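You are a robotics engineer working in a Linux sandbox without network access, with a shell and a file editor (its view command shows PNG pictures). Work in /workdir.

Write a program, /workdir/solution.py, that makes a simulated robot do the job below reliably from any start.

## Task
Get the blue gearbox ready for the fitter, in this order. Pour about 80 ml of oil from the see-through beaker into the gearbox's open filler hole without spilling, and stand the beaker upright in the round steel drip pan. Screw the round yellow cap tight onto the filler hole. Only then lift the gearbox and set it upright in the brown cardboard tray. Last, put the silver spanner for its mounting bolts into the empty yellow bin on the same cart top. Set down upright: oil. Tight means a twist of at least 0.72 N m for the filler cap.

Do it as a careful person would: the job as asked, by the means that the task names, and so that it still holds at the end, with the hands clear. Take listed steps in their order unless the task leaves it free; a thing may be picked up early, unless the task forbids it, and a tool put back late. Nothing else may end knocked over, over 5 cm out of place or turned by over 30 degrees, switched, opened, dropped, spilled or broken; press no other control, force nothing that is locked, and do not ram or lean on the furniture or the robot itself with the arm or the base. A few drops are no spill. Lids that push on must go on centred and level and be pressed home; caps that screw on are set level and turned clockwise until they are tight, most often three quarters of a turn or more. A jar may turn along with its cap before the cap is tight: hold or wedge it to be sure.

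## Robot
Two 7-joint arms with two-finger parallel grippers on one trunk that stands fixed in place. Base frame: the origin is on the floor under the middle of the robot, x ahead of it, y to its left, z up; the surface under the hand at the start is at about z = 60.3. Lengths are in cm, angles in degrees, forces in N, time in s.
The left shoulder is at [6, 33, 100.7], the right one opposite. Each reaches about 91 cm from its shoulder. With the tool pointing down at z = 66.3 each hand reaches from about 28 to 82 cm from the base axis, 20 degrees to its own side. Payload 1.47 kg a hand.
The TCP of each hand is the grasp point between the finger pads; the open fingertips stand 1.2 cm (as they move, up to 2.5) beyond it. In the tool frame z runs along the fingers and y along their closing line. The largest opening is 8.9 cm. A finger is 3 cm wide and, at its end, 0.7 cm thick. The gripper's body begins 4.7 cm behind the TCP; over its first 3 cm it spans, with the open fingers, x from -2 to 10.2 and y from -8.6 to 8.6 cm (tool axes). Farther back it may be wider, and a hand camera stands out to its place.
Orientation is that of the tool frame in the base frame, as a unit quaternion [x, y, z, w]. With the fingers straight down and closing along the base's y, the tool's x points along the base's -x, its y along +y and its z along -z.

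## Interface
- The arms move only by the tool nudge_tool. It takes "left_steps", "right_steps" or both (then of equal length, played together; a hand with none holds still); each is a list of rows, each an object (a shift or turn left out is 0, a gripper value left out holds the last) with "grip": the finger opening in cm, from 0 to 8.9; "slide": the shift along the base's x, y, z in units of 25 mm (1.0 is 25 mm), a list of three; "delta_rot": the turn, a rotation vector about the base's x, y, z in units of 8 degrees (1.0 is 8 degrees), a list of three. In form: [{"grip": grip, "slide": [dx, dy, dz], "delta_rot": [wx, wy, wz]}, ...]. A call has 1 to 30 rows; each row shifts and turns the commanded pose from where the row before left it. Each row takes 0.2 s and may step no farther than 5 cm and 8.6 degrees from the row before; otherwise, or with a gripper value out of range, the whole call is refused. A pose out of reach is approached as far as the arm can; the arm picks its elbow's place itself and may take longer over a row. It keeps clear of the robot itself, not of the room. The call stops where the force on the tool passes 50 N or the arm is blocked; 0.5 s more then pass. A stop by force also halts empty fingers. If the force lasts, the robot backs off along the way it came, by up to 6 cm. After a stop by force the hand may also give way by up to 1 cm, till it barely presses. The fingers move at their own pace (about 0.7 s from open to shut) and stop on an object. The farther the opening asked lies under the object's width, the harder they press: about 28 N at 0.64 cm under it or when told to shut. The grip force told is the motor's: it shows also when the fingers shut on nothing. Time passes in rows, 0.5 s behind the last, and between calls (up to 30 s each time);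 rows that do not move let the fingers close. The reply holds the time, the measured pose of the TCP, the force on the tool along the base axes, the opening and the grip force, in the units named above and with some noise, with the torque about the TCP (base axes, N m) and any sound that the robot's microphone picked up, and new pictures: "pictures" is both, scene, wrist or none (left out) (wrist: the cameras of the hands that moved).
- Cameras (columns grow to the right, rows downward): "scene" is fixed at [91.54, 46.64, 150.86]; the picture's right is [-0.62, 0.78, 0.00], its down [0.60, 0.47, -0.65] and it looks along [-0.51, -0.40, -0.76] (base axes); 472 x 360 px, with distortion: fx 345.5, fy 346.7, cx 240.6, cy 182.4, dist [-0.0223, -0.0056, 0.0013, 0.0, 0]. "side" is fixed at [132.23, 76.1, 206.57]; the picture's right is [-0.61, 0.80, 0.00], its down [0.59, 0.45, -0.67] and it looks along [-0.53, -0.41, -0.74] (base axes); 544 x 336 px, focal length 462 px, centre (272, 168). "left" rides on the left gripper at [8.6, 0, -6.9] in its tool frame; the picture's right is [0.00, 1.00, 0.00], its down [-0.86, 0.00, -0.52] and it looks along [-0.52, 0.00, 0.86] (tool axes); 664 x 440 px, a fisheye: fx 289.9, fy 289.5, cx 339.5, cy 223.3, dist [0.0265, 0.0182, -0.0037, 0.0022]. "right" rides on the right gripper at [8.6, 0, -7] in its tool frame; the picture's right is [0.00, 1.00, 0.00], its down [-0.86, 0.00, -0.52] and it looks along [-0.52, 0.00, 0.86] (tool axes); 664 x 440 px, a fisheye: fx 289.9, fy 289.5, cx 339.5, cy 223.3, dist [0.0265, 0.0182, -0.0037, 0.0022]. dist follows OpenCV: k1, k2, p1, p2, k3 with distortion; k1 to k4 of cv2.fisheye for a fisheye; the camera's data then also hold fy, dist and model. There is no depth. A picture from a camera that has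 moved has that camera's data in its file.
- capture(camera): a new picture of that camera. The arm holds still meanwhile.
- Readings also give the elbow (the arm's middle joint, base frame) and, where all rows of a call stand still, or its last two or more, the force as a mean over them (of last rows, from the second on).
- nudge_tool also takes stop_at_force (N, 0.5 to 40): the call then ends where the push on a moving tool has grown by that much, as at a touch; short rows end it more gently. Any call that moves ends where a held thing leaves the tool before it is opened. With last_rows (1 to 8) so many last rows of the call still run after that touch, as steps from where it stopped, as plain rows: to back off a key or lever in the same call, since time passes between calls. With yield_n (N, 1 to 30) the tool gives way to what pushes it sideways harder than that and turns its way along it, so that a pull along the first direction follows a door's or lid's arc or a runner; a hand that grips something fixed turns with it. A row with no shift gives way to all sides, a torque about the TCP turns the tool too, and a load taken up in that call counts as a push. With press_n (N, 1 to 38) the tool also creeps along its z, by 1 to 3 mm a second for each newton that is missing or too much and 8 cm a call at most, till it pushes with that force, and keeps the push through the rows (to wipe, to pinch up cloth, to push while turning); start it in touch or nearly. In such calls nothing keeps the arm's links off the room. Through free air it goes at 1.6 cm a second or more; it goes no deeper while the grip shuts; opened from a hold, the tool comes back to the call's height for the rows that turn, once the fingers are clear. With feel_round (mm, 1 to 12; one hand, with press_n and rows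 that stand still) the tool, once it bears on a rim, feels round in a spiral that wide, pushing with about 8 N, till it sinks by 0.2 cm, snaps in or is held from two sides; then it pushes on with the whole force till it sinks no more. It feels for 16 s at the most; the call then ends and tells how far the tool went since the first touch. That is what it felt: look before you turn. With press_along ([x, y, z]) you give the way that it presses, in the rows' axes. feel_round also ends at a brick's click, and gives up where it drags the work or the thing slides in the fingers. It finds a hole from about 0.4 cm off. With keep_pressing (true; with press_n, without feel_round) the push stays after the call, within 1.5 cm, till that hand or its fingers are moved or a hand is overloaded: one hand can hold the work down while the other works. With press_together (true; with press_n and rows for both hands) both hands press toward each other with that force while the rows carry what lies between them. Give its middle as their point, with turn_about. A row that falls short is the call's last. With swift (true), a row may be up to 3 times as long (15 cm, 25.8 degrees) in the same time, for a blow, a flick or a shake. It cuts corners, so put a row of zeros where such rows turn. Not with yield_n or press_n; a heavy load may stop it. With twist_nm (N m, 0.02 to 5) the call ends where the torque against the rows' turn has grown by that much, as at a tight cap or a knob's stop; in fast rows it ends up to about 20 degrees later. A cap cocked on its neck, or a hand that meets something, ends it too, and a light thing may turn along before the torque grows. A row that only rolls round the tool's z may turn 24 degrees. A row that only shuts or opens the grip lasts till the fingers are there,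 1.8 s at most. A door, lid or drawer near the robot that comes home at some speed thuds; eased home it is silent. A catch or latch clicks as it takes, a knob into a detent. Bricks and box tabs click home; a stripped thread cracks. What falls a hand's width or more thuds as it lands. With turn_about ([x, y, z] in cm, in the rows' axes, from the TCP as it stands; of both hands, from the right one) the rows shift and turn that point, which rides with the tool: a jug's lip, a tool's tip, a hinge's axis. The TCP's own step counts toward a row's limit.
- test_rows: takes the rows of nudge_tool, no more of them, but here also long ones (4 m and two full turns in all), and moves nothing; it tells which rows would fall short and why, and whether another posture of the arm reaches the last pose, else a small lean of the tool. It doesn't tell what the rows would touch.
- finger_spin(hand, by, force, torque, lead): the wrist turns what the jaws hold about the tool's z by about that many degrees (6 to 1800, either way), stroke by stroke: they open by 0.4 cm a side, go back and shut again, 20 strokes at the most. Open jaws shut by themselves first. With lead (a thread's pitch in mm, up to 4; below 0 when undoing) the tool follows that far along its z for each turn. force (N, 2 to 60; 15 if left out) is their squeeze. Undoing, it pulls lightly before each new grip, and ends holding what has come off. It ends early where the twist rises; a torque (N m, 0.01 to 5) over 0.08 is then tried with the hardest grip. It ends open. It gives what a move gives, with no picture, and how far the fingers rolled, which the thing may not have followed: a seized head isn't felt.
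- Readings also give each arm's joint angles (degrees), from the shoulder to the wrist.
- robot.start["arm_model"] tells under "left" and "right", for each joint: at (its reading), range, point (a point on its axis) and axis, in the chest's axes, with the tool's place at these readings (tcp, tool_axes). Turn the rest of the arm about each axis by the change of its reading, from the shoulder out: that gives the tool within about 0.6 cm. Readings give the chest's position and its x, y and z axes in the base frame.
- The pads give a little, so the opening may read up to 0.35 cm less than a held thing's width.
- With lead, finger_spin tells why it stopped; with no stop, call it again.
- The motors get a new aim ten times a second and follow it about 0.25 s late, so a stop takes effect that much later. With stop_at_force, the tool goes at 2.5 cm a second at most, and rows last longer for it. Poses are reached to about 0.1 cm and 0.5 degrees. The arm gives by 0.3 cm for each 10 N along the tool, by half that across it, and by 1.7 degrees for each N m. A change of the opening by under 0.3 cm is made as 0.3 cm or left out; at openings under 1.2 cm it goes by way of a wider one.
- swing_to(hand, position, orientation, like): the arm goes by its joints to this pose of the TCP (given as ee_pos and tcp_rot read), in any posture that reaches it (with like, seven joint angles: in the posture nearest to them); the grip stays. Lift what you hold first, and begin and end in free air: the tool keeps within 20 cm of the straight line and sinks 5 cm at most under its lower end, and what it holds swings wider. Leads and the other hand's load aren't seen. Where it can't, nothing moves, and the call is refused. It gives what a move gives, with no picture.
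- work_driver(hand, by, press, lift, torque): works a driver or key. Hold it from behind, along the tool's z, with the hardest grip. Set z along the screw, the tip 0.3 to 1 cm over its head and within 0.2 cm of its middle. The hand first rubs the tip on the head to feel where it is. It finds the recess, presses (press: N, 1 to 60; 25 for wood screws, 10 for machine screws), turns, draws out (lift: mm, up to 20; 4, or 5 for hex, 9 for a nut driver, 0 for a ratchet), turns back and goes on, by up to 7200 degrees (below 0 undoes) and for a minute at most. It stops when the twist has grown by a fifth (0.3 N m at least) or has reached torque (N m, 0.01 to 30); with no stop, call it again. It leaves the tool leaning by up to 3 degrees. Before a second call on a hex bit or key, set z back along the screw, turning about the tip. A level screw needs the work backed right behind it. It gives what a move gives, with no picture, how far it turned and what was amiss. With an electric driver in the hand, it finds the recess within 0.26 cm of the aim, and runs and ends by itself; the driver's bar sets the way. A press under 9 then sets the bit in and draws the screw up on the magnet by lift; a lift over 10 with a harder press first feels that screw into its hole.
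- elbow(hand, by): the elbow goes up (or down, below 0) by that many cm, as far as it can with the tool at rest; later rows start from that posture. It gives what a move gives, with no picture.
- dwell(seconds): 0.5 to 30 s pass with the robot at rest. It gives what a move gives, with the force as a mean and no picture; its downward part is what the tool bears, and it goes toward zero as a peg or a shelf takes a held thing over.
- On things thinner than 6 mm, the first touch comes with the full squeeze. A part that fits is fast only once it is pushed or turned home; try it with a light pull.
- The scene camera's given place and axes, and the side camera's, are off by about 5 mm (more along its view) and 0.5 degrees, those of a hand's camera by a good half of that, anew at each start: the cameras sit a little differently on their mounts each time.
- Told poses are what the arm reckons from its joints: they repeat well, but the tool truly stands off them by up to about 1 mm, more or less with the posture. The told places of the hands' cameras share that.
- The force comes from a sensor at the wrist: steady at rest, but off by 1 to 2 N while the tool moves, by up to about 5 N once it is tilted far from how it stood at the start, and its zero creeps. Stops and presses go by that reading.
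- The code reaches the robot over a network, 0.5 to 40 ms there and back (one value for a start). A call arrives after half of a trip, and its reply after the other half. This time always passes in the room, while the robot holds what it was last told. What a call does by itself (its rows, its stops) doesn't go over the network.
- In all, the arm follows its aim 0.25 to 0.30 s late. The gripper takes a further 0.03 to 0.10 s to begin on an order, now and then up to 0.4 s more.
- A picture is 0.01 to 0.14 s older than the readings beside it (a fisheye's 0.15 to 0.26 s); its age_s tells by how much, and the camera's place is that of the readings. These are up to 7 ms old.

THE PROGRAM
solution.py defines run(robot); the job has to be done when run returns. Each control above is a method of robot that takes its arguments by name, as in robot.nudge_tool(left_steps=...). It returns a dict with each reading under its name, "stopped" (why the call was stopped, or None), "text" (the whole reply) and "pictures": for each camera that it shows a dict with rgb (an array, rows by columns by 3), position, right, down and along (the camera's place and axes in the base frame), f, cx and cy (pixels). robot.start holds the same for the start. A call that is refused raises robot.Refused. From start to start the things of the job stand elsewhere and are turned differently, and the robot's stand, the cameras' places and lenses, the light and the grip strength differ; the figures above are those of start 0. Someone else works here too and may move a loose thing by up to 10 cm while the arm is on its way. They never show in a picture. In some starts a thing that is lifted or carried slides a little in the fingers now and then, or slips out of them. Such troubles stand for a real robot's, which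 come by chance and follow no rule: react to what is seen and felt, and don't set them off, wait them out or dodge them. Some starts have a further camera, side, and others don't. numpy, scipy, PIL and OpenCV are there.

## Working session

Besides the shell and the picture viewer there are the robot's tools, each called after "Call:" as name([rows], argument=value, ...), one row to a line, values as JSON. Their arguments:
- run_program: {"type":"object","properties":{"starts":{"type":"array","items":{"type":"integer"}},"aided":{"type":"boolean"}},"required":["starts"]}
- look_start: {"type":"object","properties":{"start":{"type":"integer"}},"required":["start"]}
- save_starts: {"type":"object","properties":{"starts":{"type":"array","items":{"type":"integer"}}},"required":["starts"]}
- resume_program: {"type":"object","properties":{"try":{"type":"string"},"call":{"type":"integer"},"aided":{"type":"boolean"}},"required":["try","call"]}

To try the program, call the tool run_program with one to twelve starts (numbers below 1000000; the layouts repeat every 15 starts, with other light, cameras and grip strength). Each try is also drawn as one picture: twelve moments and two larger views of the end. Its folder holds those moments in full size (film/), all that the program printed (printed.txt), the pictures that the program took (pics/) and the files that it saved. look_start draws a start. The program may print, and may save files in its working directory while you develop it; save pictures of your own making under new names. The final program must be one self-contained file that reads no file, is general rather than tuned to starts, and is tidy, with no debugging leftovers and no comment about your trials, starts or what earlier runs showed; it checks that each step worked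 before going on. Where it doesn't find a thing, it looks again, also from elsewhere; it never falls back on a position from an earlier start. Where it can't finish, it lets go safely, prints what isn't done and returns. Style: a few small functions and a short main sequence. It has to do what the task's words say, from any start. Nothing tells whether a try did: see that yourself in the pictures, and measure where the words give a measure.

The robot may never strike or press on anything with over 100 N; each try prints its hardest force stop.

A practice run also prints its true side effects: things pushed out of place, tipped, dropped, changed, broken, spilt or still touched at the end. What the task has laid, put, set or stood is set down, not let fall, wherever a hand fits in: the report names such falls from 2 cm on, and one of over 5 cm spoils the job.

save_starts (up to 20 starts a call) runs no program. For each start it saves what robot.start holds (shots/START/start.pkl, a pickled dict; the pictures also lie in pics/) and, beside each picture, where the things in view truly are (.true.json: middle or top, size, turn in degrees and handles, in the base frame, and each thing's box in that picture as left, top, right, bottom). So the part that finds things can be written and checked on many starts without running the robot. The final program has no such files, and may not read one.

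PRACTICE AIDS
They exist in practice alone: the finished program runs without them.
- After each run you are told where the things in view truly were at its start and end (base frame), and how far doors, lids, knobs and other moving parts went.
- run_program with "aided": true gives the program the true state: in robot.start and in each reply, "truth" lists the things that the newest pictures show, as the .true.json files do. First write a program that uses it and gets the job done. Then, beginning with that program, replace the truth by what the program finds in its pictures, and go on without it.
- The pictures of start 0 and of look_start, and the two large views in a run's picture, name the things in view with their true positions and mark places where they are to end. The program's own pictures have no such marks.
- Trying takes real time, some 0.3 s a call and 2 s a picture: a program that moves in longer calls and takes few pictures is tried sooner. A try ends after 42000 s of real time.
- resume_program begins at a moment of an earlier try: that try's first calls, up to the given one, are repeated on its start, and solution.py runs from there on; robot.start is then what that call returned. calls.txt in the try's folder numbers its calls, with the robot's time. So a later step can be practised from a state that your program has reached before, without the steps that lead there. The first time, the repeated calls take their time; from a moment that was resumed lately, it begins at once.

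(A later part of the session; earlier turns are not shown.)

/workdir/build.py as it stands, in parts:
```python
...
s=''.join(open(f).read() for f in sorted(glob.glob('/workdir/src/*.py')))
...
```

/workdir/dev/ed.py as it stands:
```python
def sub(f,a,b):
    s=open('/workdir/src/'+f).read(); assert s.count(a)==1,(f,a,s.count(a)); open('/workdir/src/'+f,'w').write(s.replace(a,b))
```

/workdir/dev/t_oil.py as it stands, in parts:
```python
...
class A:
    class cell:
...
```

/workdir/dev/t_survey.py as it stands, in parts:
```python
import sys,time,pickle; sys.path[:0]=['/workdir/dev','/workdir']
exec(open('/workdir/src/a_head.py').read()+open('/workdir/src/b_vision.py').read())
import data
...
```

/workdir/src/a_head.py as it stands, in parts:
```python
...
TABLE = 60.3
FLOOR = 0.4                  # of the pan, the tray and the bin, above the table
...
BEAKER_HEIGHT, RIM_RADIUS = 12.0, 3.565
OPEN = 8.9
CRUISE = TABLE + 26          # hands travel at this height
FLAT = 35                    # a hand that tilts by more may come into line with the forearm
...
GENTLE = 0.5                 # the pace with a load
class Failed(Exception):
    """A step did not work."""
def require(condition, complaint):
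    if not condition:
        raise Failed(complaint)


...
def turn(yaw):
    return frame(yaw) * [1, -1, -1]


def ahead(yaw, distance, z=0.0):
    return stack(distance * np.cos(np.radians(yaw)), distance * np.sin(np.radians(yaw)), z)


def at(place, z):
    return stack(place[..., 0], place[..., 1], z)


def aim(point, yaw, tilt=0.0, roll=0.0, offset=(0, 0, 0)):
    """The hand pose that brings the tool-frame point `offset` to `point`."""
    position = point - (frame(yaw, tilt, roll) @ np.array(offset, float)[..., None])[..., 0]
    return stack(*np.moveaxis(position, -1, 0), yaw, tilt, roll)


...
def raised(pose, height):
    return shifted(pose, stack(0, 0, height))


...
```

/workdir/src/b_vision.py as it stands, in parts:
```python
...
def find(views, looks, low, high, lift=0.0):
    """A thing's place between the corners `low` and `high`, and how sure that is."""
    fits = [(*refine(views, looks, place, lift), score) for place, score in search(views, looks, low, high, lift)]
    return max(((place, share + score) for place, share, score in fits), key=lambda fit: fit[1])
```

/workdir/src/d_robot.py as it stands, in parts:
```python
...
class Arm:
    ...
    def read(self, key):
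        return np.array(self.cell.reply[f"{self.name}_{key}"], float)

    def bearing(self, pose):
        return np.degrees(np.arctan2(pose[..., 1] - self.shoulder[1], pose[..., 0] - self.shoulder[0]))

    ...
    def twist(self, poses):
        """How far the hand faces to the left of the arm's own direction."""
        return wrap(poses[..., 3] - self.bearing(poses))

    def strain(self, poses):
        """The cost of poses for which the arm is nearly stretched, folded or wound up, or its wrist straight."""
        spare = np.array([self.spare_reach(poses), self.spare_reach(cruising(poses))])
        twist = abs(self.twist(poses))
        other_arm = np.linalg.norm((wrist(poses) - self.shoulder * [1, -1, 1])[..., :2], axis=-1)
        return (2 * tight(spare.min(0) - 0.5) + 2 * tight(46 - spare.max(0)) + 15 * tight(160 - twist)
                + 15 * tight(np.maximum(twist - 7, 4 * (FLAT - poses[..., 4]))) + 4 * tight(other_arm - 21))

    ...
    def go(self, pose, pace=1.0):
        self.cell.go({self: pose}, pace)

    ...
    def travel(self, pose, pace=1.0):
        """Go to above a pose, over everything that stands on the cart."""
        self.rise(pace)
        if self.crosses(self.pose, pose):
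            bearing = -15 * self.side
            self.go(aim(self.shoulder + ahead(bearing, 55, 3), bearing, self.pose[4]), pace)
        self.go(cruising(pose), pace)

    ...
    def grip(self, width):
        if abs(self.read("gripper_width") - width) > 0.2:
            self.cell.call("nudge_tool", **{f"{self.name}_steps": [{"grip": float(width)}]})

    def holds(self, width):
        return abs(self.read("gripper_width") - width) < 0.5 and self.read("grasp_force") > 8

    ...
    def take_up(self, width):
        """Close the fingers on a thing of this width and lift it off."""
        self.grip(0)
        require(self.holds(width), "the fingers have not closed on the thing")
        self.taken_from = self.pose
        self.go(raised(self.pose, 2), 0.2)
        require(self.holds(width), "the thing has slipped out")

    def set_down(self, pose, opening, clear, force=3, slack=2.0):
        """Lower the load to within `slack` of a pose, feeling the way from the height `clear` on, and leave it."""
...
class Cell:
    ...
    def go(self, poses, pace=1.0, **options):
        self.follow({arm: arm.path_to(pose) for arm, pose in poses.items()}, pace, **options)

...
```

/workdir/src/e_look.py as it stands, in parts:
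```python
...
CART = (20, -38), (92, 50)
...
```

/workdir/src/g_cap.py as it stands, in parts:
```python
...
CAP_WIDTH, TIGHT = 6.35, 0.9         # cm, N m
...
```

```bash
cd /workdir; cat src/g_cap.py src/h_carry.py
```

```text
# ---------------------------------------------------------------- the cap

CAP_WIDTH, TIGHT = 6.35, 0.9         # cm, N m
CAP_GRIP = 0.7                       # the grasp point above the cap's top
CAP_TRAVEL = 0.4                     # from lying on the neck to tight
STROKE = 280                         # the most that the hand turns clockwise with one grip


def plan_from_above(cell, name, z, stroke=0):
    """The best pose of the right hand, pointing down, over a thing's middle, with room for a clockwise stroke."""
    grasps = aim(np.array([0, 0, z]), np.arange(0, 360, 10)[:, None] - np.linspace(0, stroke, 25))
    poses = beside(grasps, cell.places[name])
    cost = tight(cell.room(carried(hand_shape(OPEN), poses), skip=[name])) + cell.right.strain(poses)
    return {cell.right: grasps[cheapest(cost.max(1), f"reach the {name}")][0]}


def find_held_cap(arm):
    """The middle of the held cap's top, in the tool frame."""
    def model(offset):
        return ring(CAP_RADIUS, 0, count=60) + [carried(offset[None], arm.pose)[0], np.zeros(3)], None

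    offset, shares = fit_outline([arm.look()], model, [0, 0, CAP_GRIP], 0.5, (16, 10, 6, 3, 2))
    require(arm.holds(CAP_WIDTH) and shares[0] > 0.6, "the cap does not sit right in the hand")
    return offset


def set_cap_on(cell):
    """Set the cap level on the filler neck; gives the pose from which to turn it."""
    arm = cell.right
    approach(cell, "cap", lambda c: plan_from_above(c, "cap", TABLE + 1.5 + CAP_GRIP))
    arm.take_up(CAP_WIDTH)
    grasp = approach(cell, "gearbox", lambda c: plan_from_above(c, "gearbox", CAP_TOP + CAP_GRIP, STROKE), (10, 6, 3.4))
    start = beside(grasp[arm], cell.places["gearbox"])
    seat = aim(at(start, CAP_TOP + CAP_TRAVEL), start[3], offset=find_held_cap(arm))
    arm.go(raised(seat, 1.5), 0.2)
    require(arm.touch_down(2.2), "the cap does not meet the neck")
    if arm.pose[2] - seat[2] > 0.35:
        cell.call("nudge_tool", right_steps=[{}] * 5, press_n=8, feel_round=4)
    require(arm.holds(CAP_WIDTH) and abs(arm.pose[2] - seat[2]) < 0.35, "the cap does not sit on the neck")
    arm.grip(8)
    arm.taken_from = None
    cell.looks["gearbox"] = CAPPED_GEARBOX
    del cell.looks["cap"], cell.places["cap"]
    return start


def fit_cap(cell):
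    """Set the cap on the filler neck and run it down the thread until it begins to bite."""
    arm = cell.right
    arm.grip(OPEN)
    if "cap" in cell.places:
        start = set_cap_on(cell)
    else:
        approach(cell, "gearbox", lambda c: plan_from_above(c, "gearbox", CAP_TOP + CAP_GRIP, STROKE))
        start = arm.pose
    for _ in range(4):
        arm.go(start, 1.1)
        arm.grip(0)
        require(arm.holds(CAP_WIDTH), "the hand has missed the cap")
        stroke = np.linspace(start, start - [0, 0, CAP_TRAVEL, STROKE, 0, 0])
        bites = cell.play({arm: stroke}, 1, twist_nm=0.2)
        arm.grip(8)
        if bites:
            arm.rise()
            return relocate(cell, "gearbox", [arm.look()])
    raise Failed("the cap does not catch the thread")


def plan_tightening(cell):
    """Poses in the gearbox's axes: of one hand on a shaft, then of the other on the cap."""
    shaft, tilt, roll = grid([0, 90], [30, 45, 55, 65], [-30, -15, 0, 15, 30])
    holds = aim(ahead(shaft, np.where(shaft, 9.4, 11.3), TABLE + 5.6), shaft + 180, tilt, roll, (0, 0, 1.2))
    turns = aim(np.array([0, 0, CAP_TOP + CAP_GRIP]), np.arange(0, 360, 10)[:, None] - [0, 20, 40])
    place = cell.places["gearbox"]
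    hold_poses, turn_poses = beside(holds, place), beside(turns, place)
    hold_points, turn_points = carried(hand_shape(5), hold_poses), carried(hand_shape(8), turn_poses)
    room = np.minimum(cell.room(hold_points, skip=["gearbox"]), 3 * clearance(hold_points, HOUSING + FEET_AND_BOSS, place))
    apart = np.array([[cdist(a, b.reshape(-1, 3)).min() for b in turn_points] for a in hold_points])
    cost = np.array([(tight(room) + holder.strain(hold_poses) + abs(roll) / 100
                      + 8 * tight(15 + holder.side * (wrist(hold_poses)[:, 1] - place[1])))[:, None]
                     + 2 * tight(apart - 2) + turner.strain(turn_poses).max(1)
                     for holder, turner in (cell.arms, cell.arms[::-1])])
    holder, hold, turning = cheapest(cost, "hold the gearbox")
    plan = {cell.arms[holder]: holds[hold], cell.arms[1 - holder]: turns[turning, 0]}
    for arm, width in zip(plan, (5, 8)):
        arm.grip(width)
    return plan


def tighten_cap(cell):
    """Hold the gearbox by a shaft and turn the cap until it is tight."""
    holder, turner = approach(cell, "gearbox", plan_tightening)
    holder.grip(0)
    require(0.8 < holder.read("gripper_width") < 2.8, "the hand has missed the shaft")
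    start, twist = turner.pose, 0
    for _ in range(10):
        zero = turner.read("torque")[2]
        turner.grip(0)
        require(turner.holds(CAP_WIDTH), "the hand has missed the cap")
        while twist < TIGHT and start[3] - turner.pose[3] < 40:
            step = 1 if twist > 0.3 else 2.5
            cell.call("nudge_tool", **{f"{turner.name}_steps": [{"delta_rot": [0, 0, -step / 8]}, {}, {}]})
            twist = turner.read("torque")[2] - zero
        turner.grip(8)
        if twist >= TIGHT:
            break
        turner.go(start)
    holder.grip(5)
    for arm in (turner, holder):
        arm.rise()
    require(twist >= TIGHT, "the cap does not get tight")


# ---------------------------------------------------------------- the gearbox

WEIGHT = 21.5                        # N: too much for one hand, so one takes the cap and the other a shaft
OPENINGS = OPEN, 3.8                 # of the hand at the cap and of the hand at the shaft
CAP_SHARE = 0.58                     # of the weight
STAND_OFF = 3.6                      # hands come down and leave this far behind their grips
LOW, OVER_WALL, ALOFT = 2.5, 7, 19   # lifts above the cart
ELBOW_OUT = [-15, 45, 25, -25, 0, -25, 0]     # spares the shoulder
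FOOTPRINT = np.concatenate([oblong(TABLE, 8.4, 5, 1.5)[:, 0], ring(BODY_RADIUS, TABLE)[:, 0],
                            stack([10.5, 12.6, 0, 0], [0, 0, 8, 11], TABLE + 3.7)])


def carrying_grasps():
    """Poses in the gearbox's axes: on the cap, on a shaft, and the cost of each pair of them."""
    caps = aim(np.array([0, 0, CAP_TOP]), *grid(np.arange(0, 360, 10), [0, 20, 40, 55]))
    shaft, tilt, roll = grid([0, 90], [-44, -32, -18, 34, 45, 56, 66], np.arange(-48, 49, 12))
    shafts = aim(ahead(shaft, np.where(shaft, 8.6, 10.9), TABLE + 5.6), shaft + 180 * (tilt > 0), tilt, roll, (0, 0, 0.7))
    cap_hands, shaft_hands = (carried(hand_shape(width), poses) for width, poses in zip(OPENINGS, (caps, shafts)))
    apart = np.array([[cdist(a, b).min() for b in shaft_hands] for a in cap_hands])
    return caps, shafts, 3 * tight(apart - 3.5) + 0.1 * tight(clearance(shaft_hands, HOUSING + FEET_AND_BOSS))


CAP_GRASPS, SHAFT_GRASPS, CROWDING = carrying_grasps()


def footprints(places):
    return FOOTPRINT @ np.swapaxes(turn(places[..., 2]), -1, -2) + at(places, 0)[..., None, :]


def tray_room(cell, places, within=True):
    """The least distance of the gearbox from the tray's wall, seen from above."""
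    return clearance(footprints(places) * [1, 1, 0] + [0, 0, TABLE], SOLIDS["tray"], cell.places["tray"], within)


def tray_spots(cell, yaw):
    """The two places in which the gearbox fits the tray, each turned the short way from this yaw."""
    yaws = yaw + wrap(cell.places["tray"][2] + np.array([0, 180]) - yaw)
    nearer = -0.7 * np.cos(np.radians(yaws))
    return at(cell.places["tray"][:2] + (turn(yaws) @ stack(nearer - 2.1, -2.7, 0)[..., None])[:, :2, 0], yaws)


def route(cell, here, there):
    """The gearbox's stations (x, y, yaw, lift) from one place to another: low, unless they come near the tray."""
    places = np.linspace(here, there, 2 + int(max(np.hypot(*(there - here)[:2]) / 4, abs(there - here)[2] / 10)))
    lift = OVER_WALL if tray_room(cell, places, within=False).min() < 3 else LOW
    floors = FLOOR * (tray_room(cell, places) > -2)
    return np.c_[[here, *places, there], [floors[0], *[lift] * len(places), floors[-1]]]


def rehearse(arm, grasps, stations):
    """For each grasp: the cost of a route to the arm, the arm's posture above its start, and its links on the way."""
    aloft = np.linspace([0, 0, 0, ALOFT], 0, 3, endpoint=False)
    stations = np.concatenate([stations[0] + aloft, stations, stations[-1] + aloft[::-1]])
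    poses = beside(grasps, stations[:, None], stations[:, 3:])
    joints, _ = arm.linkage.reach(arm.plain_posture(poses[-1]) + ELBOW_OUT, poses[-1], 20)
    cost, links = 0, []
    for pose in poses[::-1]:
        before, (joints, miss) = joints, arm.linkage.reach(joints, pose, 4)
        links.append(arm.linkage.links(joints)[0][:, 3:7])
        cost = np.maximum(cost, 10 * tight(arm.linkage.strength(joints) - WEIGHT / 2) + 20 * miss
                          + 20 * tight(arm.linkage.leeway(joints) - 10) + 20 * tight(68 - abs(joints[:, 3] - 90))
                          + 5 * tight(172 - abs(arm.twist(pose))) + 1.5 * (joints[:, 0] / 90) ** 2
                          + 4 * tight(clearance(links[-1], ROBOT_BEAM) - 6) + (abs(joints - before).max(1) / 25) ** 2)
    return cost + (grasps[:, 4] / 60) ** 2, joints, np.stack(links, 1)


def best_grips(cell, here, there):
    """The cost of a carry, and for the hand at the cap and the one at a shaft: its grasp and its first posture."""
    stations, best = route(cell, here, there), (np.inf, None)
    hands = carried(hand_shape(OPENINGS[1]), beside(SHAFT_GRASPS[:, None], stations, stations[:, 3]))
    load = footprints(stations[1:]) + stack(0, 0, stations[1:, 3:])
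    room = sum(tight(cell.room(points, skip=["gearbox"])).max(-1) for points in (hands, load)) / 2
    for upper, lower in (cell.arms, cell.arms[::-1]):
        cap_cost, cap_joints, cap_links = rehearse(upper, CAP_GRASPS, stations)
        shaft_cost, shaft_joints, shaft_links = rehearse(lower, SHAFT_GRASPS, stations)
        cost = cap_cost[:, None] + shaft_cost + room + CROWDING
        caps, shafts = np.unravel_index(cost.argsort(None)[:300], cost.shape)
        apart = np.linalg.norm(cap_links[caps, :, :, None] - shaft_links[shafts, :, None], axis=-1).min((1, 2, 3))
        cost = cost[caps, shafts] + 10 * tight(apart - 17)
        cap, shaft = caps[cost.argmin()], shafts[cost.argmin()]
        if cost.min() < best[0]:
            best = cost.min(), {upper: (CAP_GRASPS[cap], cap_joints[cap]), lower: (SHAFT_GRASPS[shaft], shaft_joints[shaft])}
    return best


def plan_carry(cell):
    """The next place for the gearbox: in the tray or, if it has to be turned far, first on the way there."""
    here = cell.places["gearbox"]
    goals = tray_spots(cell, here[2])
    plans = [(best_grips(cell, here, goal)[0], *goal) for goal in goals]
    stages = [(at(here + way * (goal - here), goal[2] + swivel), goal)
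              for goal in goals for way in (0.15, 0.4) for swivel in (-40, 0, 40)]
    for cost, *stage in sorted((best_grips(cell, stage, goal)[0], *stage) for stage, goal in stages):
        for hops in (1, 2):
            if cost + 4 * hops < min(plans)[0]:
                spot = here + (stage - here) / hops
                plans.append((cost + hops * (2 + best_grips(cell, here, spot)[0] / 3), *spot))
    plans = np.array(plans)
    return plans[cheapest(plans[:, 0] / 2, "carry the gearbox")][1:]


def plan_grips(cell, goal):
    """Swing the hands to above their grips for a carry; gives their poses just behind these."""
    here = cell.places["gearbox"]
    cost, grips = best_grips(cell, here, goal)
    require(cost < 40, "there is no room to carry the gearbox")
    for (arm, (grasp, posture)), width in zip(grips.items(), OPENINGS):
        arm.grip(width)
        arm.swing(beside(backed_off(grasp, STAND_OFF), here, ALOFT), posture)
    return {arm: backed_off(grasp, STAND_OFF) for arm, (grasp, _) in grips.items()}


class HeldGearbox:
    """The gearbox between the hand at its cap and the hand at a shaft."""

    def __init__(self, cell, grasps):
        self.cell, self.grasps = cell, grasps
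        self.upper, self.lower = grasps
        self.unloaded = {arm: arm.read("force")[2] for arm in grasps}

    def station(self):
        """The gearbox's (x, y, yaw, lift), by where the hands are."""
        shaft, shaft_at_rest = complex(*(self.lower.pose - self.upper.pose)[:2]), complex(*self.grasps[self.lower][:2])
        lift = min(arm.pose[2] - grasp[2] for arm, grasp in self.grasps.items())
        return np.r_[self.upper.pose[:2], np.angle(shaft / shaft_at_rest, deg=True), lift]

    def held(self):
        return self.upper.holds(CAP_WIDTH) and 0.8 < self.lower.read("gripper_width") < 2.8

    def loads(self):
        return np.array([self.unloaded[arm] - arm.read("force")[2] for arm in self.grasps])

    def move(self, stations, pace, **options):
        """Move on through these stations, evening out the hands' loads; tells whether the motion was stopped."""
        stations = np.array([self.station(), *stations])
        stations[:, 2] = np.unwrap(stations[:, 2], period=360)
        excess = self.loads() - self.loads().sum() * np.array([CAP_SHARE, 1 - CAP_SHARE])
        paths = {arm: beside(grasp, stations, stations[:, 3] - np.linspace(0, 0.025 * load, len(stations)))
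                 for (arm, grasp), load in zip(self.grasps.items(), excess)}
        return self.cell.play(paths, pace, **options)

    def haul(self, stations):
        """Lift the gearbox to the first of these stations and carry it to the last, making up for the arms' sag."""
        for leg in (stations[:1], stations[:1], *np.array_split(stations[1:], (len(stations) + 2) // 4)):
            require(not self.move(leg, GENTLE), f"the carry was stopped: {self.cell.reply['stopped']}")
            require(self.held(), "the gearbox has slipped")

    def land(self):
        """Lower the gearbox until the hands bear nothing; gives its station."""
        self.move([[*self.station()[:3], FLOOR + 0.5]], 0.2, stop_at_force=6)
        for _ in range(12):
            self.cell.call("dwell", seconds=0.5)
            if self.loads().max() < 2:
                break
            self.cell.play({arm: arm.path_to(raised(arm.pose, -0.04 * load))
                            for arm, load in zip(self.grasps, self.loads())}, 0.1)
        return self.station()


def carry_gearbox(cell, goal):
    """Carry the gearbox to a place with both hands; if that fails on the way, back to where it stood."""
    grasps = approach(cell, "gearbox", lambda c: plan_grips(c, goal), (10, 4, 0))
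    here = cell.places["gearbox"]
    grasps = {arm: backed_off(pose, -STAND_OFF) for arm, pose in grasps.items()}
    cell.go({arm: beside(grasp, here) for arm, grasp in grasps.items()}, 0.2, stop_at_force=8)
    cell.call("dwell", seconds=0.5)
    gearbox = HeldGearbox(cell, grasps)
    cell.call("nudge_tool", left_steps=[{"grip": 0}], right_steps=[{"grip": 0}])
    try:
        require(gearbox.held(), "the hands have missed the gearbox")
        gearbox.haul(route(cell, here, goal)[1:-1])
        if tray_room(cell, goal) > 0:
            require(in_place(cell, "tray", [arm.look() for arm in grasps]), "the tray has moved")
        require(gearbox.land()[3] < FLOOR + 1, "something is in the way of the gearbox")
    except Failed:
        if gearbox.upper.holds(CAP_WIDTH) and gearbox.station()[3] > 1:
            now = gearbox.station()[:3]
            gearbox.move(route(cell, now, at(here, now[2] + wrap(here[2] - now[2])))[1:-1], GENTLE)
            gearbox.land()
        raise
    finally:
        cell.places["gearbox"] = gearbox.station()[:3]
        cell.call("nudge_tool", **{f"{arm.name}_steps": [{"grip": width}] for arm, width in zip(grasps, OPENINGS)})
        cell.play({arm: np.array([arm.pose, backed_off(arm.pose, STAND_OFF)]) for arm in grasps}, 0.2)
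        cell.play({arm: np.array([arm.pose, raised(arm.pose, ALOFT)]) for arm in grasps}, GENTLE)


def pack_gearbox(cell):
    for _ in range(4):
        if tray_room(cell, cell.places["gearbox"]) > -0.3:
            del cell.looks["gearbox"], cell.looks["tray"]
            return
        goal = plan_carry(cell)
        carry_gearbox(cell, goal)
        views = [arm.look() for arm in cell.arms]
        relocate(cell, "gearbox", views)
        if tray_room(cell, goal) > 0:
            relocate(cell, "tray", views)
        for arm in cell.arms:
            arm.park()
    raise Failed("the gearbox does not get into the tray")
```

```bash
cd /workdir; cat src/i_spanner.py src/j_main.py; cat dev/log.py; cat dev/x6.py; cat dev/lg.sh
```

```text
# ---------------------------------------------------------------- the spanner

SPANNER_WIDTH = 1.3
OVER_BIN = 15.5                      # the lift at which the spanner passes over the bin's wall


def find_spanner(cell):
    """Look down on the spanner's last place from two sides; gives its lean, for it may have fallen against a wall."""
    arm, last, views = cell.left, cell.places["spanner"], []
    for side in (-6, 6):
        arm.travel(aim(at(last, TABLE + 32) + turn(arm.bearing(last)) @ [-10, side, 0], arm.bearing(last), 28))
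        arm.grip(OPEN)
        views.append(arm.look())
    arm.grip(4)
    fits = [(*find(views, spanner_looks(lean), last[:2] - 16, last[:2] + 16, FLOOR / 2), lean)
            for lean in (0, -23, 23, -34, 34)]
    place, sureness, lean = max(fits, key=lambda fit: fit[1])
    require(sureness > 1.55, "the spanner is out of sight")
    cell.looks["spanner"], cell.places["spanner"] = spanner_looks(lean), place
    return lean


def spanner_cost(cell, poses, shape=hand_shape(4)):
    return tight(cell.room(carried(shape, poses), skip=["spanner"])) + cell.left.strain(poses)


def plan_spanner(cell, lean):
    """The cost of moving the spanner, the left hand's pose in its axes, and the pose for laying it in the bin."""
    ends, plans = stack(*grid([-SPANNER_END, SPANNER_END], [-1.6, 1.6], [0])), []
    for flip, tilt in zip(*grid([0, 180], [0, 12])):
        corner = (-1.5 if tilt else 0, 0, fingertip(4))
        grasp = aim(np.array([0, 0, spanner_middle(lean)]), flip, tilt + (-lean if flip else lean), 0, corner)
        x, y, yaw, roll = grid(np.arange(-4, 4.1), np.arange(-4, 4.1, 2), np.arange(0, 360, 15), [-24, -12, 0, 12, 24])
        pick = beside(grasp, cell.places["spanner"])
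        drops = beside(aim(stack(x, y, TABLE + FLOOR), yaw, tilt, roll, corner), cell.places["bin"])
        cost = (spanner_cost(cell, pick) + tilt / 12 + abs(roll) / 40
                + spanner_cost(cell, drops, np.concatenate([hand_shape(4), ends @ frame(0, tilt) + corner]))
                + abs(cell.left.twist(drops) - cell.left.twist(pick)) / 150)
        plans.append((cost.min(), grasp, drops[cost.argmin()]))
    return min(plans, key=lambda plan: plan[0])


def move_spanner(cell, lean):
    def plan(cell):
        cost, grasp, _ = plan_spanner(cell, lean)
        require(cost < 20, "there is no room to move the spanner")
        return {arm: grasp}

    arm = cell.left
    approach(cell, "spanner", plan, heights=(10, 4, 1))
    drop = plan_spanner(cell, lean)[2]
    arm.touch_down(1.6)
    arm.go(raised(arm.pose, 0.1), 0.1)
    try:
        arm.take_up(SPANNER_WIDTH)
        arm.go(raised(arm.pose, drop[2] + OVER_BIN - arm.pose[2]))
        arm.go(raised(drop, OVER_BIN))
        require(in_place(cell, "bin", [arm.look()], slack=2), "the bin has moved")
        require(arm.holds(SPANNER_WIDTH), "the spanner has slipped out")
        arm.set_down(drop, 3, clear=OVER_BIN, force=6)
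    finally:
        if not arm.holds(SPANNER_WIDTH):
            cell.places["spanner"] = at(arm.pose, 0)


def way_into_the_open(cell):
    """The shift that takes the spanner clear of other things and toward the cart's middle."""
    place, shifts = cell.places["spanner"], ahead(np.arange(0, 360, 15), 10)
    points = at(place, TABLE) + ahead(place[2], np.linspace(-SPANNER_END, SPANNER_END, 5)) + shifts[:, None]
    off_middle = np.linalg.norm(place[:2] + shifts[:, :2] - (48, 10), axis=1)
    return shifts[(10 * tight(cell.room(points, skip=["spanner"])) + off_middle / 10).argmin()]


def drag_spanner(cell, lean, shift):
    """Slide the spanner along under the fingertips."""
    def plan(cell):
        yaw, tilt = grid(np.arange(0, 360, 15), [-20, 20, 34])
        spot = stack(-SPANNER_END / 2 * np.sign(lean), 0, (TABLE + spanner_middle(lean)) / 2 + 0.6)
        presses = aim(spot, yaw, tilt, 0, stack(-1.5 * np.sign(tilt), 0, fingertip(0)))
        poses = beside(presses, cell.places["spanner"])
        cost = spanner_cost(cell, poses) + spanner_cost(cell, shifted(poses, shift))
        return {arm: presses[cheapest(cost / 2, "reach the spanner")]}

    arm = cell.left
    approach(cell, "spanner", plan, heights=(10, 3))
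    arm.grip(0)
    require(arm.touch_down(4.5), "the fingers do not meet the spanner")
    cell.play({arm: arm.path_to(shifted(arm.pose, shift))}, 0.2, press_n=6, press_along=[0, 0, -1])
    cell.places["spanner"] = at(arm.pose, 0)


def stow_spanner(cell):
    if cell.places["spanner"] is None:
        survey(cell, ["spanner"])
    for _ in range(4):
        lean = find_spanner(cell)
        middle = at(cell.places["spanner"], TABLE)
        inside = clearance(middle[None], SOLIDS["bin"], cell.places["bin"]) < 0
        if inside and not lean:
            return
        if plan_spanner(cell, lean)[0] < 8:
            move_spanner(cell, lean)
        else:
            drag_spanner(cell, lean, at(cell.places["bin"], TABLE) - middle if inside else way_into_the_open(cell))
    raise Failed("the spanner does not get into the bin")


# ---------------------------------------------------------------- the job

STEPS = [("set up the cameras", calibrate_cameras, ["gearbox", "beaker", "pan", "bin", "tray"]),
         ("pour the oil and stand the beaker in the pan", pour_oil, ["gearbox", "beaker", "pan"]),
         ("screw the cap on", fit_cap, ["gearbox", "cap"]),
         ("tighten the cap", tighten_cap, ["gearbox"]),
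         ("set the gearbox in the tray", pack_gearbox, ["gearbox", "tray"]),
         ("put the spanner into the bin", stow_spanner, ["bin"])]


def get_clear(cell):
    """Put back what the hands hold and move them out of the way."""
    for action in (Arm.let_go, Arm.rise, Arm.park):
        for arm in cell.arms:
            action(arm)


def attempt(cell, what, step, needed=()):
    """Get clear, look afresh for the needed things and do a step; where that fails, begin again."""
    for _ in range(8):
        try:
            get_clear(cell)
            if needed:
                survey(cell, needed)
            step(cell)
            return True
        except Failed as failure:
            print(f"Could not {what}: {failure}")
    return False


def run(robot):
    cell, steps = Cell(robot), list(STEPS)
    while steps and attempt(cell, *steps[0]):
        steps.pop(0)
    attempt(cell, "get the hands clear", get_clear)
    print("Not done: " + "; ".join(what for what, _, _ in steps) if steps else "The job is done.")
import pickle, time, sys, traceback
np.set_printoptions(precision=2,suppress=True,linewidth=200)
_F=open('log.txt','w')
def say(*a): _F.write(' '.join(map(str,a))+'\n'); _F.flush()
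_print=print
def print(*a,**k): _print(*a,**k); say('>>>',*a)
LOG=[]; TRUTH={}; RAW={}; CALLS=[0]
TN={'worm gearbox':'gearbox','filler cap':'cap','oil beaker':'beaker','cleaning pan':'pan','kit tray':'tray','parts bin':'bin','spanner':'spanner'}
def _truth(r):
    for t in r.get('truth') or []:
        if 'top' in t: t=dict(t,centre=t['top'],name={'wash beaker':'cleaning pan'}.get(t['name'],t['name']))
        if 'centre' in t and t['name'] in TN:
            n=TN[t['name']]; c=np.array(t['centre'][:2]); RAW[n]=t
            if n=='gearbox': c=c-turn(t['yaw'])[:2,:2]@[2.1,2.7]
            p=np.r_[c,t['yaw']+90*(n=='bin')]
            if n in TRUTH and np.hypot(*(p-TRUTH[n])[:2])>.5 and n not in HELD: say('   TRUTH',n,TRUTH[n],'->',p,'z',t['centre'][2])
            TRUTH[n]=p
HELD={'beaker','cap'}
def _who(k=2):
    return '/'.join(f.name for f in traceback.extract_stack()[:-k] if f.name not in ('<module>','run','attempt','<genexpr>','<dictcomp>','<lambda>','<listcomp>','_w','_run','main','go','follow','play') and 'solution' in f.filename)
def _look(self):
    self.cell.call("dwell", seconds=0.5)
    r=self.cell.robot.capture(camera=self.name); CALLS[0]+=1; _truth(r)
    v=View(r["pictures"][self.name], self.mount); v.idx=len(LOG)
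    LOG.append(dict(pic=r["pictures"][self.name],hand=self.name,pose=self.pose,mount=self.mount,truth=dict(TRUTH),raw=dict(RAW),who=_who(),call=CALLS[0],places=dict(self.cell.places),width=self.read('gripper_width')))
    return v
Arm.look=_look
def _err(name,p):
    t=TRUTH.get(name)
    if t is None: return p
    e=p-t; per=LOOKS[name].period; e[2]=(e[2]+per/2)%per-per/2 if per else 0
    return f'err {e}'
_find,_refine=find,refine; _depth=[0]
def _nm(l): return 'gearbox' if l is CAPPED_GEARBOX else next((n for n,x in LOOKS.items() if x is l),'spanner')
def find(views,looks,low,high,lift=0.0):
    name=_nm(looks); t=time.process_time()
    fits=sorted([(*_refine(views,looks,p,lift),sc) for p,sc in search(views,looks,low,high,lift)],key=lambda f:-f[1]-f[2]); p,s=fits[0][0],fits[0][1]+fits[0][2]
    say(f'  FIND {name} {_who(1)} v{views[-1].idx} z{LOG[views[-1].idx]["pose"][2]:.0f} {_err(name,p)} sure {s:.2f} next {fits[1][1]+fits[1][2]:.2f} ({time.process_time()-t:.1f}s)'); return p,s
def refine(views,looks,*a):
    p,s=_refine(views,looks,*a); name=_nm(looks)
    say(f'  REFINE {name} {_who(1)} v{views[-1].idx} z{LOG[views[-1].idx]["pose"][2]:.0f} {_err(name,p)} share {s:.2f}')
    return p,s
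_call=Cell.call
def call(self,tool,**k):
    t0=time.time(); _call(self,tool,**k); CALLS[0]+=1
    if tool=='dwell' and k['seconds']<1 and 'haul' not in _who(): return
    r=self.reply; s=f"#{CALLS[0]} t{r['clock']:.0f} r{time.time()-t0:.0f} {_who()} {tool if tool!='nudge_tool' else ''}"
    for a in self.arms:
        if f'{a.name}_steps' in k or k.get('hand')==a.name or tool=='dwell':
            s+=f" | {a.name[0].upper()}{len(k.get(a.name+'_steps',''))} {np.round(a.pose,1).tolist()} F{r[a.name+'_force']} T{r[a.name+'_torque']} w{r[a.name+'_gripper_width']} g{r[a.name+'_grasp_force']} q{np.round(a.read('joint angles')).astype(int).tolist()}"
    say(s.replace(', ',' '))
    tail=r['text'].split('chest axes')[-1].split('\n')[1:]
    if tail or r['stopped']: say('   NOTE',r['stopped'],'|',' '.join(tail)[:500])
Cell.call=call
def _spy(name):
    f=globals()[name]
    def _w(*a,**k):
        o=f(*a,**k); say('  ',name.upper(),{x.name:p for x,p in o.items()} if isinstance(o,dict) else o); return o
    globals()[name]=_w
for _n in ('plan_pour','plan_carry','plan_grips','plan_tightening','find_held_cap','plan_spanner','find_spanner'): _spy(_n)
_measure=HeldBeaker.measure
def measure(self):
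    v=_measure(self); say('   MEASURE %.1f'%v,'rim',self.rim@frame(0,45).T,'pitch %.1f'%(self.tilt-45),'true',RAW.get('beaker',{}).get('tilt')); return v
HeldBeaker.measure=measure
_cheapest=cheapest
def cheapest(c,w): say(f'   cost {c.min():.1f} {w}'); return _cheapest(c,w)
_run=run
def run(robot):
    t0=time.time()
    try: (globals().get('trial') or _run)(robot)
    except Exception: print(traceback.format_exc()[-700:])
    pickle.dump(LOG,open('log.pkl','wb')); print('real',round(time.time()-t0),'calls',CALLS[0],'pics',len(LOG))

_fo=fit_outline
def fit_outline(*a,**k):
    o=_fo(*a,**k); w=_who(1)
    if 'refine' not in w and 'find' not in w.split('/'): say('  FIT',w,o)
    return o
_go=Arm.go; DROPS=[0]
def go(self,pose,pace=1.0):
    if _who(1).endswith('move_spanner') and DROPS[0]<1 and self.holds(1.3) and np.hypot(*(pose-self.pose)[:2])>8:
        DROPS[0]+=1; rng=np.random.default_rng(int(abs(self.pose[0])*1000))
        path=self.path_to(pose); b=self.cell.places['bin']
        gap=np.array([clearance(at(p,TABLE)[None],SOLIDS['bin'],b) for p in path])
        k=abs(gap-rng.uniform(-3,6)).argmin()
        _go(self,path[max(k,1)]); self.grip(2); say('DROP at gap',gap[k]); raise Failed('dropped')
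    _go(self,pose,pace)
Arm.go=go
_spy('way_into_the_open')
_drag=drag_spanner
def drag_spanner(c,lean,shift): print('drag',lean,shift,RAW['spanner']['centre'],RAW['spanner']['yaw'],RAW['spanner']['tilt']); _drag(c,lean,shift)
_fs=find_spanner
def find_spanner(c):
    try: return _fs(c)
    finally: t=RAW['spanner']; print(' at',t['centre'],t['yaw'],t['tilt'])
STEPS=STEPS[-1:]
#!/bin/bash
# usage: lg.sh 021_start1 pattern [before] [after] [width]
grep -v "NOTE None | stops so far: [0-9]* *$" /workdir/runs/$1/log.txt | sed -e 's/trial\///' -e 's/pack_gearbox\/carry_gearbox\//pg\//' | grep -E -B${3:-0} -A${4:-0} "$2" | cut -c1-${5:-330}
```

```bash
cd /workdir; cat dev/ed.py; cat > /tmp/e1.py <<'EOF'
import sys; sys.path.insert(0,'/workdir/dev')
from ed import sub
sub('e_look','''def survey(cell, needed):''','''def around(place, distance=12):
    return place[:2] - distance, place[:2] + distance


def survey(cell, needed):''')
sub('e_look','''            place, sureness = find(views, cell.looks[name], *CART)
''','''            area = CART if name in needed or cell.places[name] is None else around(cell.places[name])
            place, sureness = find(views, cell.looks[name], *area)
''')
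sub('e_look','last[:2] - 12, last[:2] + 12, lift)','*around(last), lift)')
sub('i_spanner','''    for side in (-6, 6):
        arm.travel(aim(at(last, TABLE + 32) + turn(arm.bearing(last)) @ [-10, side, 0], arm.bearing(last), 28))
''','''    yaws = arm.bearing(last) + np.arange(-120, 121, 15)[:, None]
    pairs = aim(at(last, TABLE + 32) + ahead(yaws + [-31, 31], -11.7), yaws, 28)
    for viewpoint in pairs[(arm.strain(pairs) + abs(arm.twist(pairs)) / 100).max(1).argmin()]:
        arm.travel(viewpoint)
''')
sub('i_spanner','last[:2] - 16, last[:2] + 16, FLOOR / 2)','*around(last, 16), FLOOR / 2)')
sub('i_spanner','''    require(sureness > 1.55, "the spanner is out of sight")
''','''    if sureness < 1.55:
        cell.places["spanner"] = None
        raise Failed("the spanner is out of sight")
''')
EOF
python3 /tmp/e1.py
```

```text
def sub(f,a,b):
    s=open('/workdir/src/'+f).read(); assert s.count(a)==1,(f,a,s.count(a)); open('/workdir/src/'+f,'w').write(s.replace(a,b))Traceback (most recent call last):
  File "/tmp/e1.py", line 3, in <module>
    sub('e_look','''def survey(cell, needed):''','''def around(place, distance=12):
    ~~~^^^^^^^^^^^^^^^^^^^^^^^^^^^^^^^^^^^^^^^^^^^^^^^^^^^^^^^^^^^^^^^^^^^^^^^^^^^^
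        return place[:2] - distance, place[:2] + distance
        ^^^^^^^^^^^^^^^^^^^^^^^^^^^^^^^^^^^^^^^^^^^^^^^^^
    
    
    
    
    def survey(cell, needed):''')
    ^^^^^^^^^^^^^^^^^^^^^^^^^^^^^
  File "/workdir/dev/ed.py", line 2, in sub
    s=open('/workdir/src/'+f).read(); assert s.count(a)==1,(f,a,s.count(a)); open('/workdir/src/'+f,'w').write(s.replace(a,b))
      ~~~~^^^^^^^^^^^^^^^^^^^
FileNotFoundError: [Errno 2] No such file or directory: '/workdir/src/e_look'
```

```bash
cd /workdir; grep -n "def around" src/*.py; sed -i "s/sub('e_look'/sub('e_look.py'/; s/sub('i_spanner'/sub('i_spanner.py'/" /tmp/e1.py; python3 /tmp/e1.py; grep -n "around(" src/*.py; sed -n 1,28p src/i_spanner.py; grep -n "holds(\|gripper_width\|_WIDTH\|take_up" src/*.py
```

```text
src/e_look.py:12:def around(place, distance=12):
src/e_look.py:26:            area = CART if name in needed or cell.places[name] is None else around(cell.places[name])
src/e_look.py:40:    place, sureness = find(views, cell.looks[name], *around(last), lift)
src/i_spanner.py:19:    fits = [(*find(views, spanner_looks(lean), *around(last, 16), FLOOR / 2), lean)


# ---------------------------------------------------------------- the spanner

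SPANNER_WIDTH = 1.3
OVER_BIN = 15.5                      # the lift at which the spanner passes over the bin's wall


def find_spanner(cell):
    """Look down on the spanner's last place from two sides; gives its lean, for it may have fallen against a wall."""
    arm, last, views = cell.left, cell.places["spanner"], []
    yaws = arm.bearing(last) + np.arange(-120, 121, 15)[:, None]
    pairs = aim(at(last, TABLE + 32) + ahead(yaws + [-31, 31], -11.7), yaws, 28)
    for viewpoint in pairs[(arm.strain(pairs) + abs(arm.twist(pairs)) / 100).max(1).argmin()]:
        arm.travel(viewpoint)
        arm.grip(OPEN)
        views.append(arm.look())
    arm.grip(4)
    fits = [(*find(views, spanner_looks(lean), *around(last, 16), FLOOR / 2), lean)
            for lean in (0, -23, 23, -34, 34)]
    place, sureness, lean = max(fits, key=lambda fit: fit[1])
    if sureness < 1.55:
        cell.places["spanner"] = None
        raise Failed("the spanner is out of sight")
    cell.looks["spanner"], cell.places["spanner"] = spanner_looks(lean), place
    return lean


src/d_robot.py:143:        if abs(self.read("gripper_width") - width) > 0.2:
src/d_robot.py:146:    def holds(self, width):
src/d_robot.py:147:        return abs(self.read("gripper_width") - width) < 0.5 and self.read("grasp_force") > 8
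src/d_robot.py:153:    def take_up(self, width):
src/d_robot.py:156:        require(self.holds(width), "the fingers have not closed on the thing")
src/d_robot.py:159:        require(self.holds(width), "the thing has slipped out")
src/d_robot.py:174:        width = self.read("gripper_width")
src/d_robot.py:175:        if self.taken_from is not None and width > 0.5 and self.holds(width):
src/f_oil.py:148:    arm.take_up(6.9)
src/g_cap.py:5:CAP_WIDTH, TIGHT = 6.35, 0.9         # cm, N m
src/g_cap.py:25:    require(arm.holds(CAP_WIDTH) and shares[0] > 0.6, "the cap does not sit right in the hand")
src/g_cap.py:33:    arm.take_up(CAP_WIDTH)
src/g_cap.py:41:    require(arm.holds(CAP_WIDTH) and abs(arm.pose[2] - seat[2]) < 0.35, "the cap does not sit on the neck")
src/g_cap.py:61:        require(arm.holds(CAP_WIDTH), "the hand has missed the cap")
src/g_cap.py:96:    require(0.8 < holder.read("gripper_width") < 2.8, "the hand has missed the shaft")
src/g_cap.py:101:        require(turner.holds(CAP_WIDTH), "the hand has missed the cap")
src/h_carry.py:130:        return self.upper.holds(CAP_WIDTH) and 0.8 < self.lower.read("gripper_width") < 2.8
src/h_carry.py:178:        if gearbox.upper.holds(CAP_WIDTH) and gearbox.station()[3] > 1:
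src/i_spanner.py:5:SPANNER_WIDTH = 1.3
src/i_spanner.py:61:        arm.take_up(SPANNER_WIDTH)
src/i_spanner.py:65:        require(arm.holds(SPANNER_WIDTH), "the spanner has slipped out")
src/i_spanner.py:68:        if not arm.holds(SPANNER_WIDTH):
```

```bash
cd /workdir; cat > /tmp/e2.py <<'EOF'
import sys,re; sys.path.insert(0,'/workdir/dev')
from ed import sub
sub('a_head.py','''OPEN = 8.9
''','''WIDTHS = {"beaker": (6.4, 7.4), "cap": (5.85, 6.85), "shaft": (0.8, 2.8), "spanner": (0.25, 1.9)}    # in a grip
OPEN = 8.9
''')
sub('d_robot.py','''    def holds(self, width):
        return abs(self.read("gripper_width") - width) < 0.5 and self.read("grasp_force") > 8
''','''    def holds(self, name):
        return WIDTHS[name][0] < self.read("gripper_width") < WIDTHS[name][1] and self.read("grasp_force") > 8
''')
sub('d_robot.py','''    def take_up(self, width):
        """Close the fingers on a thing of this width and lift it off."""
        self.grip(0)
        require(self.holds(width), "the fingers have not closed on the thing")
        self.taken_from = self.pose
        self.go(raised(self.pose, 2), 0.2)
        require(self.holds(width), "the thing has slipped out")
''','''    def take_up(self, name):
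        """Close the fingers on a thing and lift it off."""
        self.grip(0)
        require(self.holds(name), f"the fingers have not closed on the {name}")
        self.taken_from = self.pose
        self.go(raised(self.pose, 2), 0.2)
        require(self.holds(name), f"the {name} has slipped out")
''')
sub('d_robot.py','''        width = self.read("gripper_width")
        if self.taken_from is not None and width > 0.5 and self.holds(width):
            self.travel(self.taken_from, GENTLE)
            self.set_down(self.taken_from, min(width + 2.5, OPEN), clear=8, slack=8)
        self.taken_from = None
        self.grip(min(width + 2.5, OPEN))
''','''        opening = min(self.read("gripper_width") + 2.5, OPEN)
        if self.taken_from is not None and any(map(self.holds, WIDTHS)):
            self.travel(self.taken_from, GENTLE)
            self.set_down(self.taken_from, opening, clear=8, slack=8)
        self.taken_from = None
        self.grip(opening)
''')
sub('f_oil.py','take_up(6.9)','take_up("beaker")')
sub('g_cap.py','CAP_WIDTH, TIGHT = 6.35, 0.9         # cm, N m','TIGHT = 0.9                          # N m')
sub('g_cap.py','0.8 < holder.read("gripper_width") < 2.8','holder.holds("shaft")')
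sub('h_carry.py','0.8 < self.lower.read("gripper_width") < 2.8','self.lower.holds("shaft")')
sub('i_spanner.py','SPANNER_WIDTH = 1.3\n','')
for f in ('g_cap','h_carry','i_spanner'):
    p='/workdir/src/'+f+'.py'; s=open(p).read(); open(p,'w').write(s.replace('CAP_WIDTH','"cap"').replace('SPANNER_WIDTH','"spanner"'))
EOF
python3 /tmp/e2.py; sed -i 's/self.holds(1.3)/self.holds("spanner")/' dev/x6.py; python3 build.py log.py; python3 -c "import solution" ; python3 -m pyflakes solution.py 2>/dev/null | head; grep -h "w0\.[0-9]* g" runs/02[56]*/log.txt | grep -o "w0\.[0-9]* g[0-9.]*" | sort | uniq -c | sort -rn | head -20; grep -h "haul" runs/02[0-2]*/log.txt | grep -o "w[12]\.[0-9]* g[0-9.]*" | sort -t g -k2 -n | head -5
```

```text
      3 w0.0 g22.9
      3 w0.0 g22.5
      3 w0.0 g20.7
      2 w0.0 g22.7
      2 w0.0 g22.6
      2 w0.0 g22.4
      2 w0.0 g22.1
      1 w0.0 g23.0
      1 w0.0 g22.8
      1 w0.0 g22.2
      1 w0.0 g21.7
      1 w0.0 g21.6
      1 w0.0 g21.3
      1 w0.0 g21.0
      1 w0.0 g20.9
      1 w0.0 g20.6
      1 w0.0 g20.4
      1 w0.0 g20.3
      1 w0.0 g20.2
      1 w0.0 g20.1
w1.77 g25.4
w2.37 g25.5
w1.77 g25.6
w2.37 g25.7
w2.37 g25.8
```

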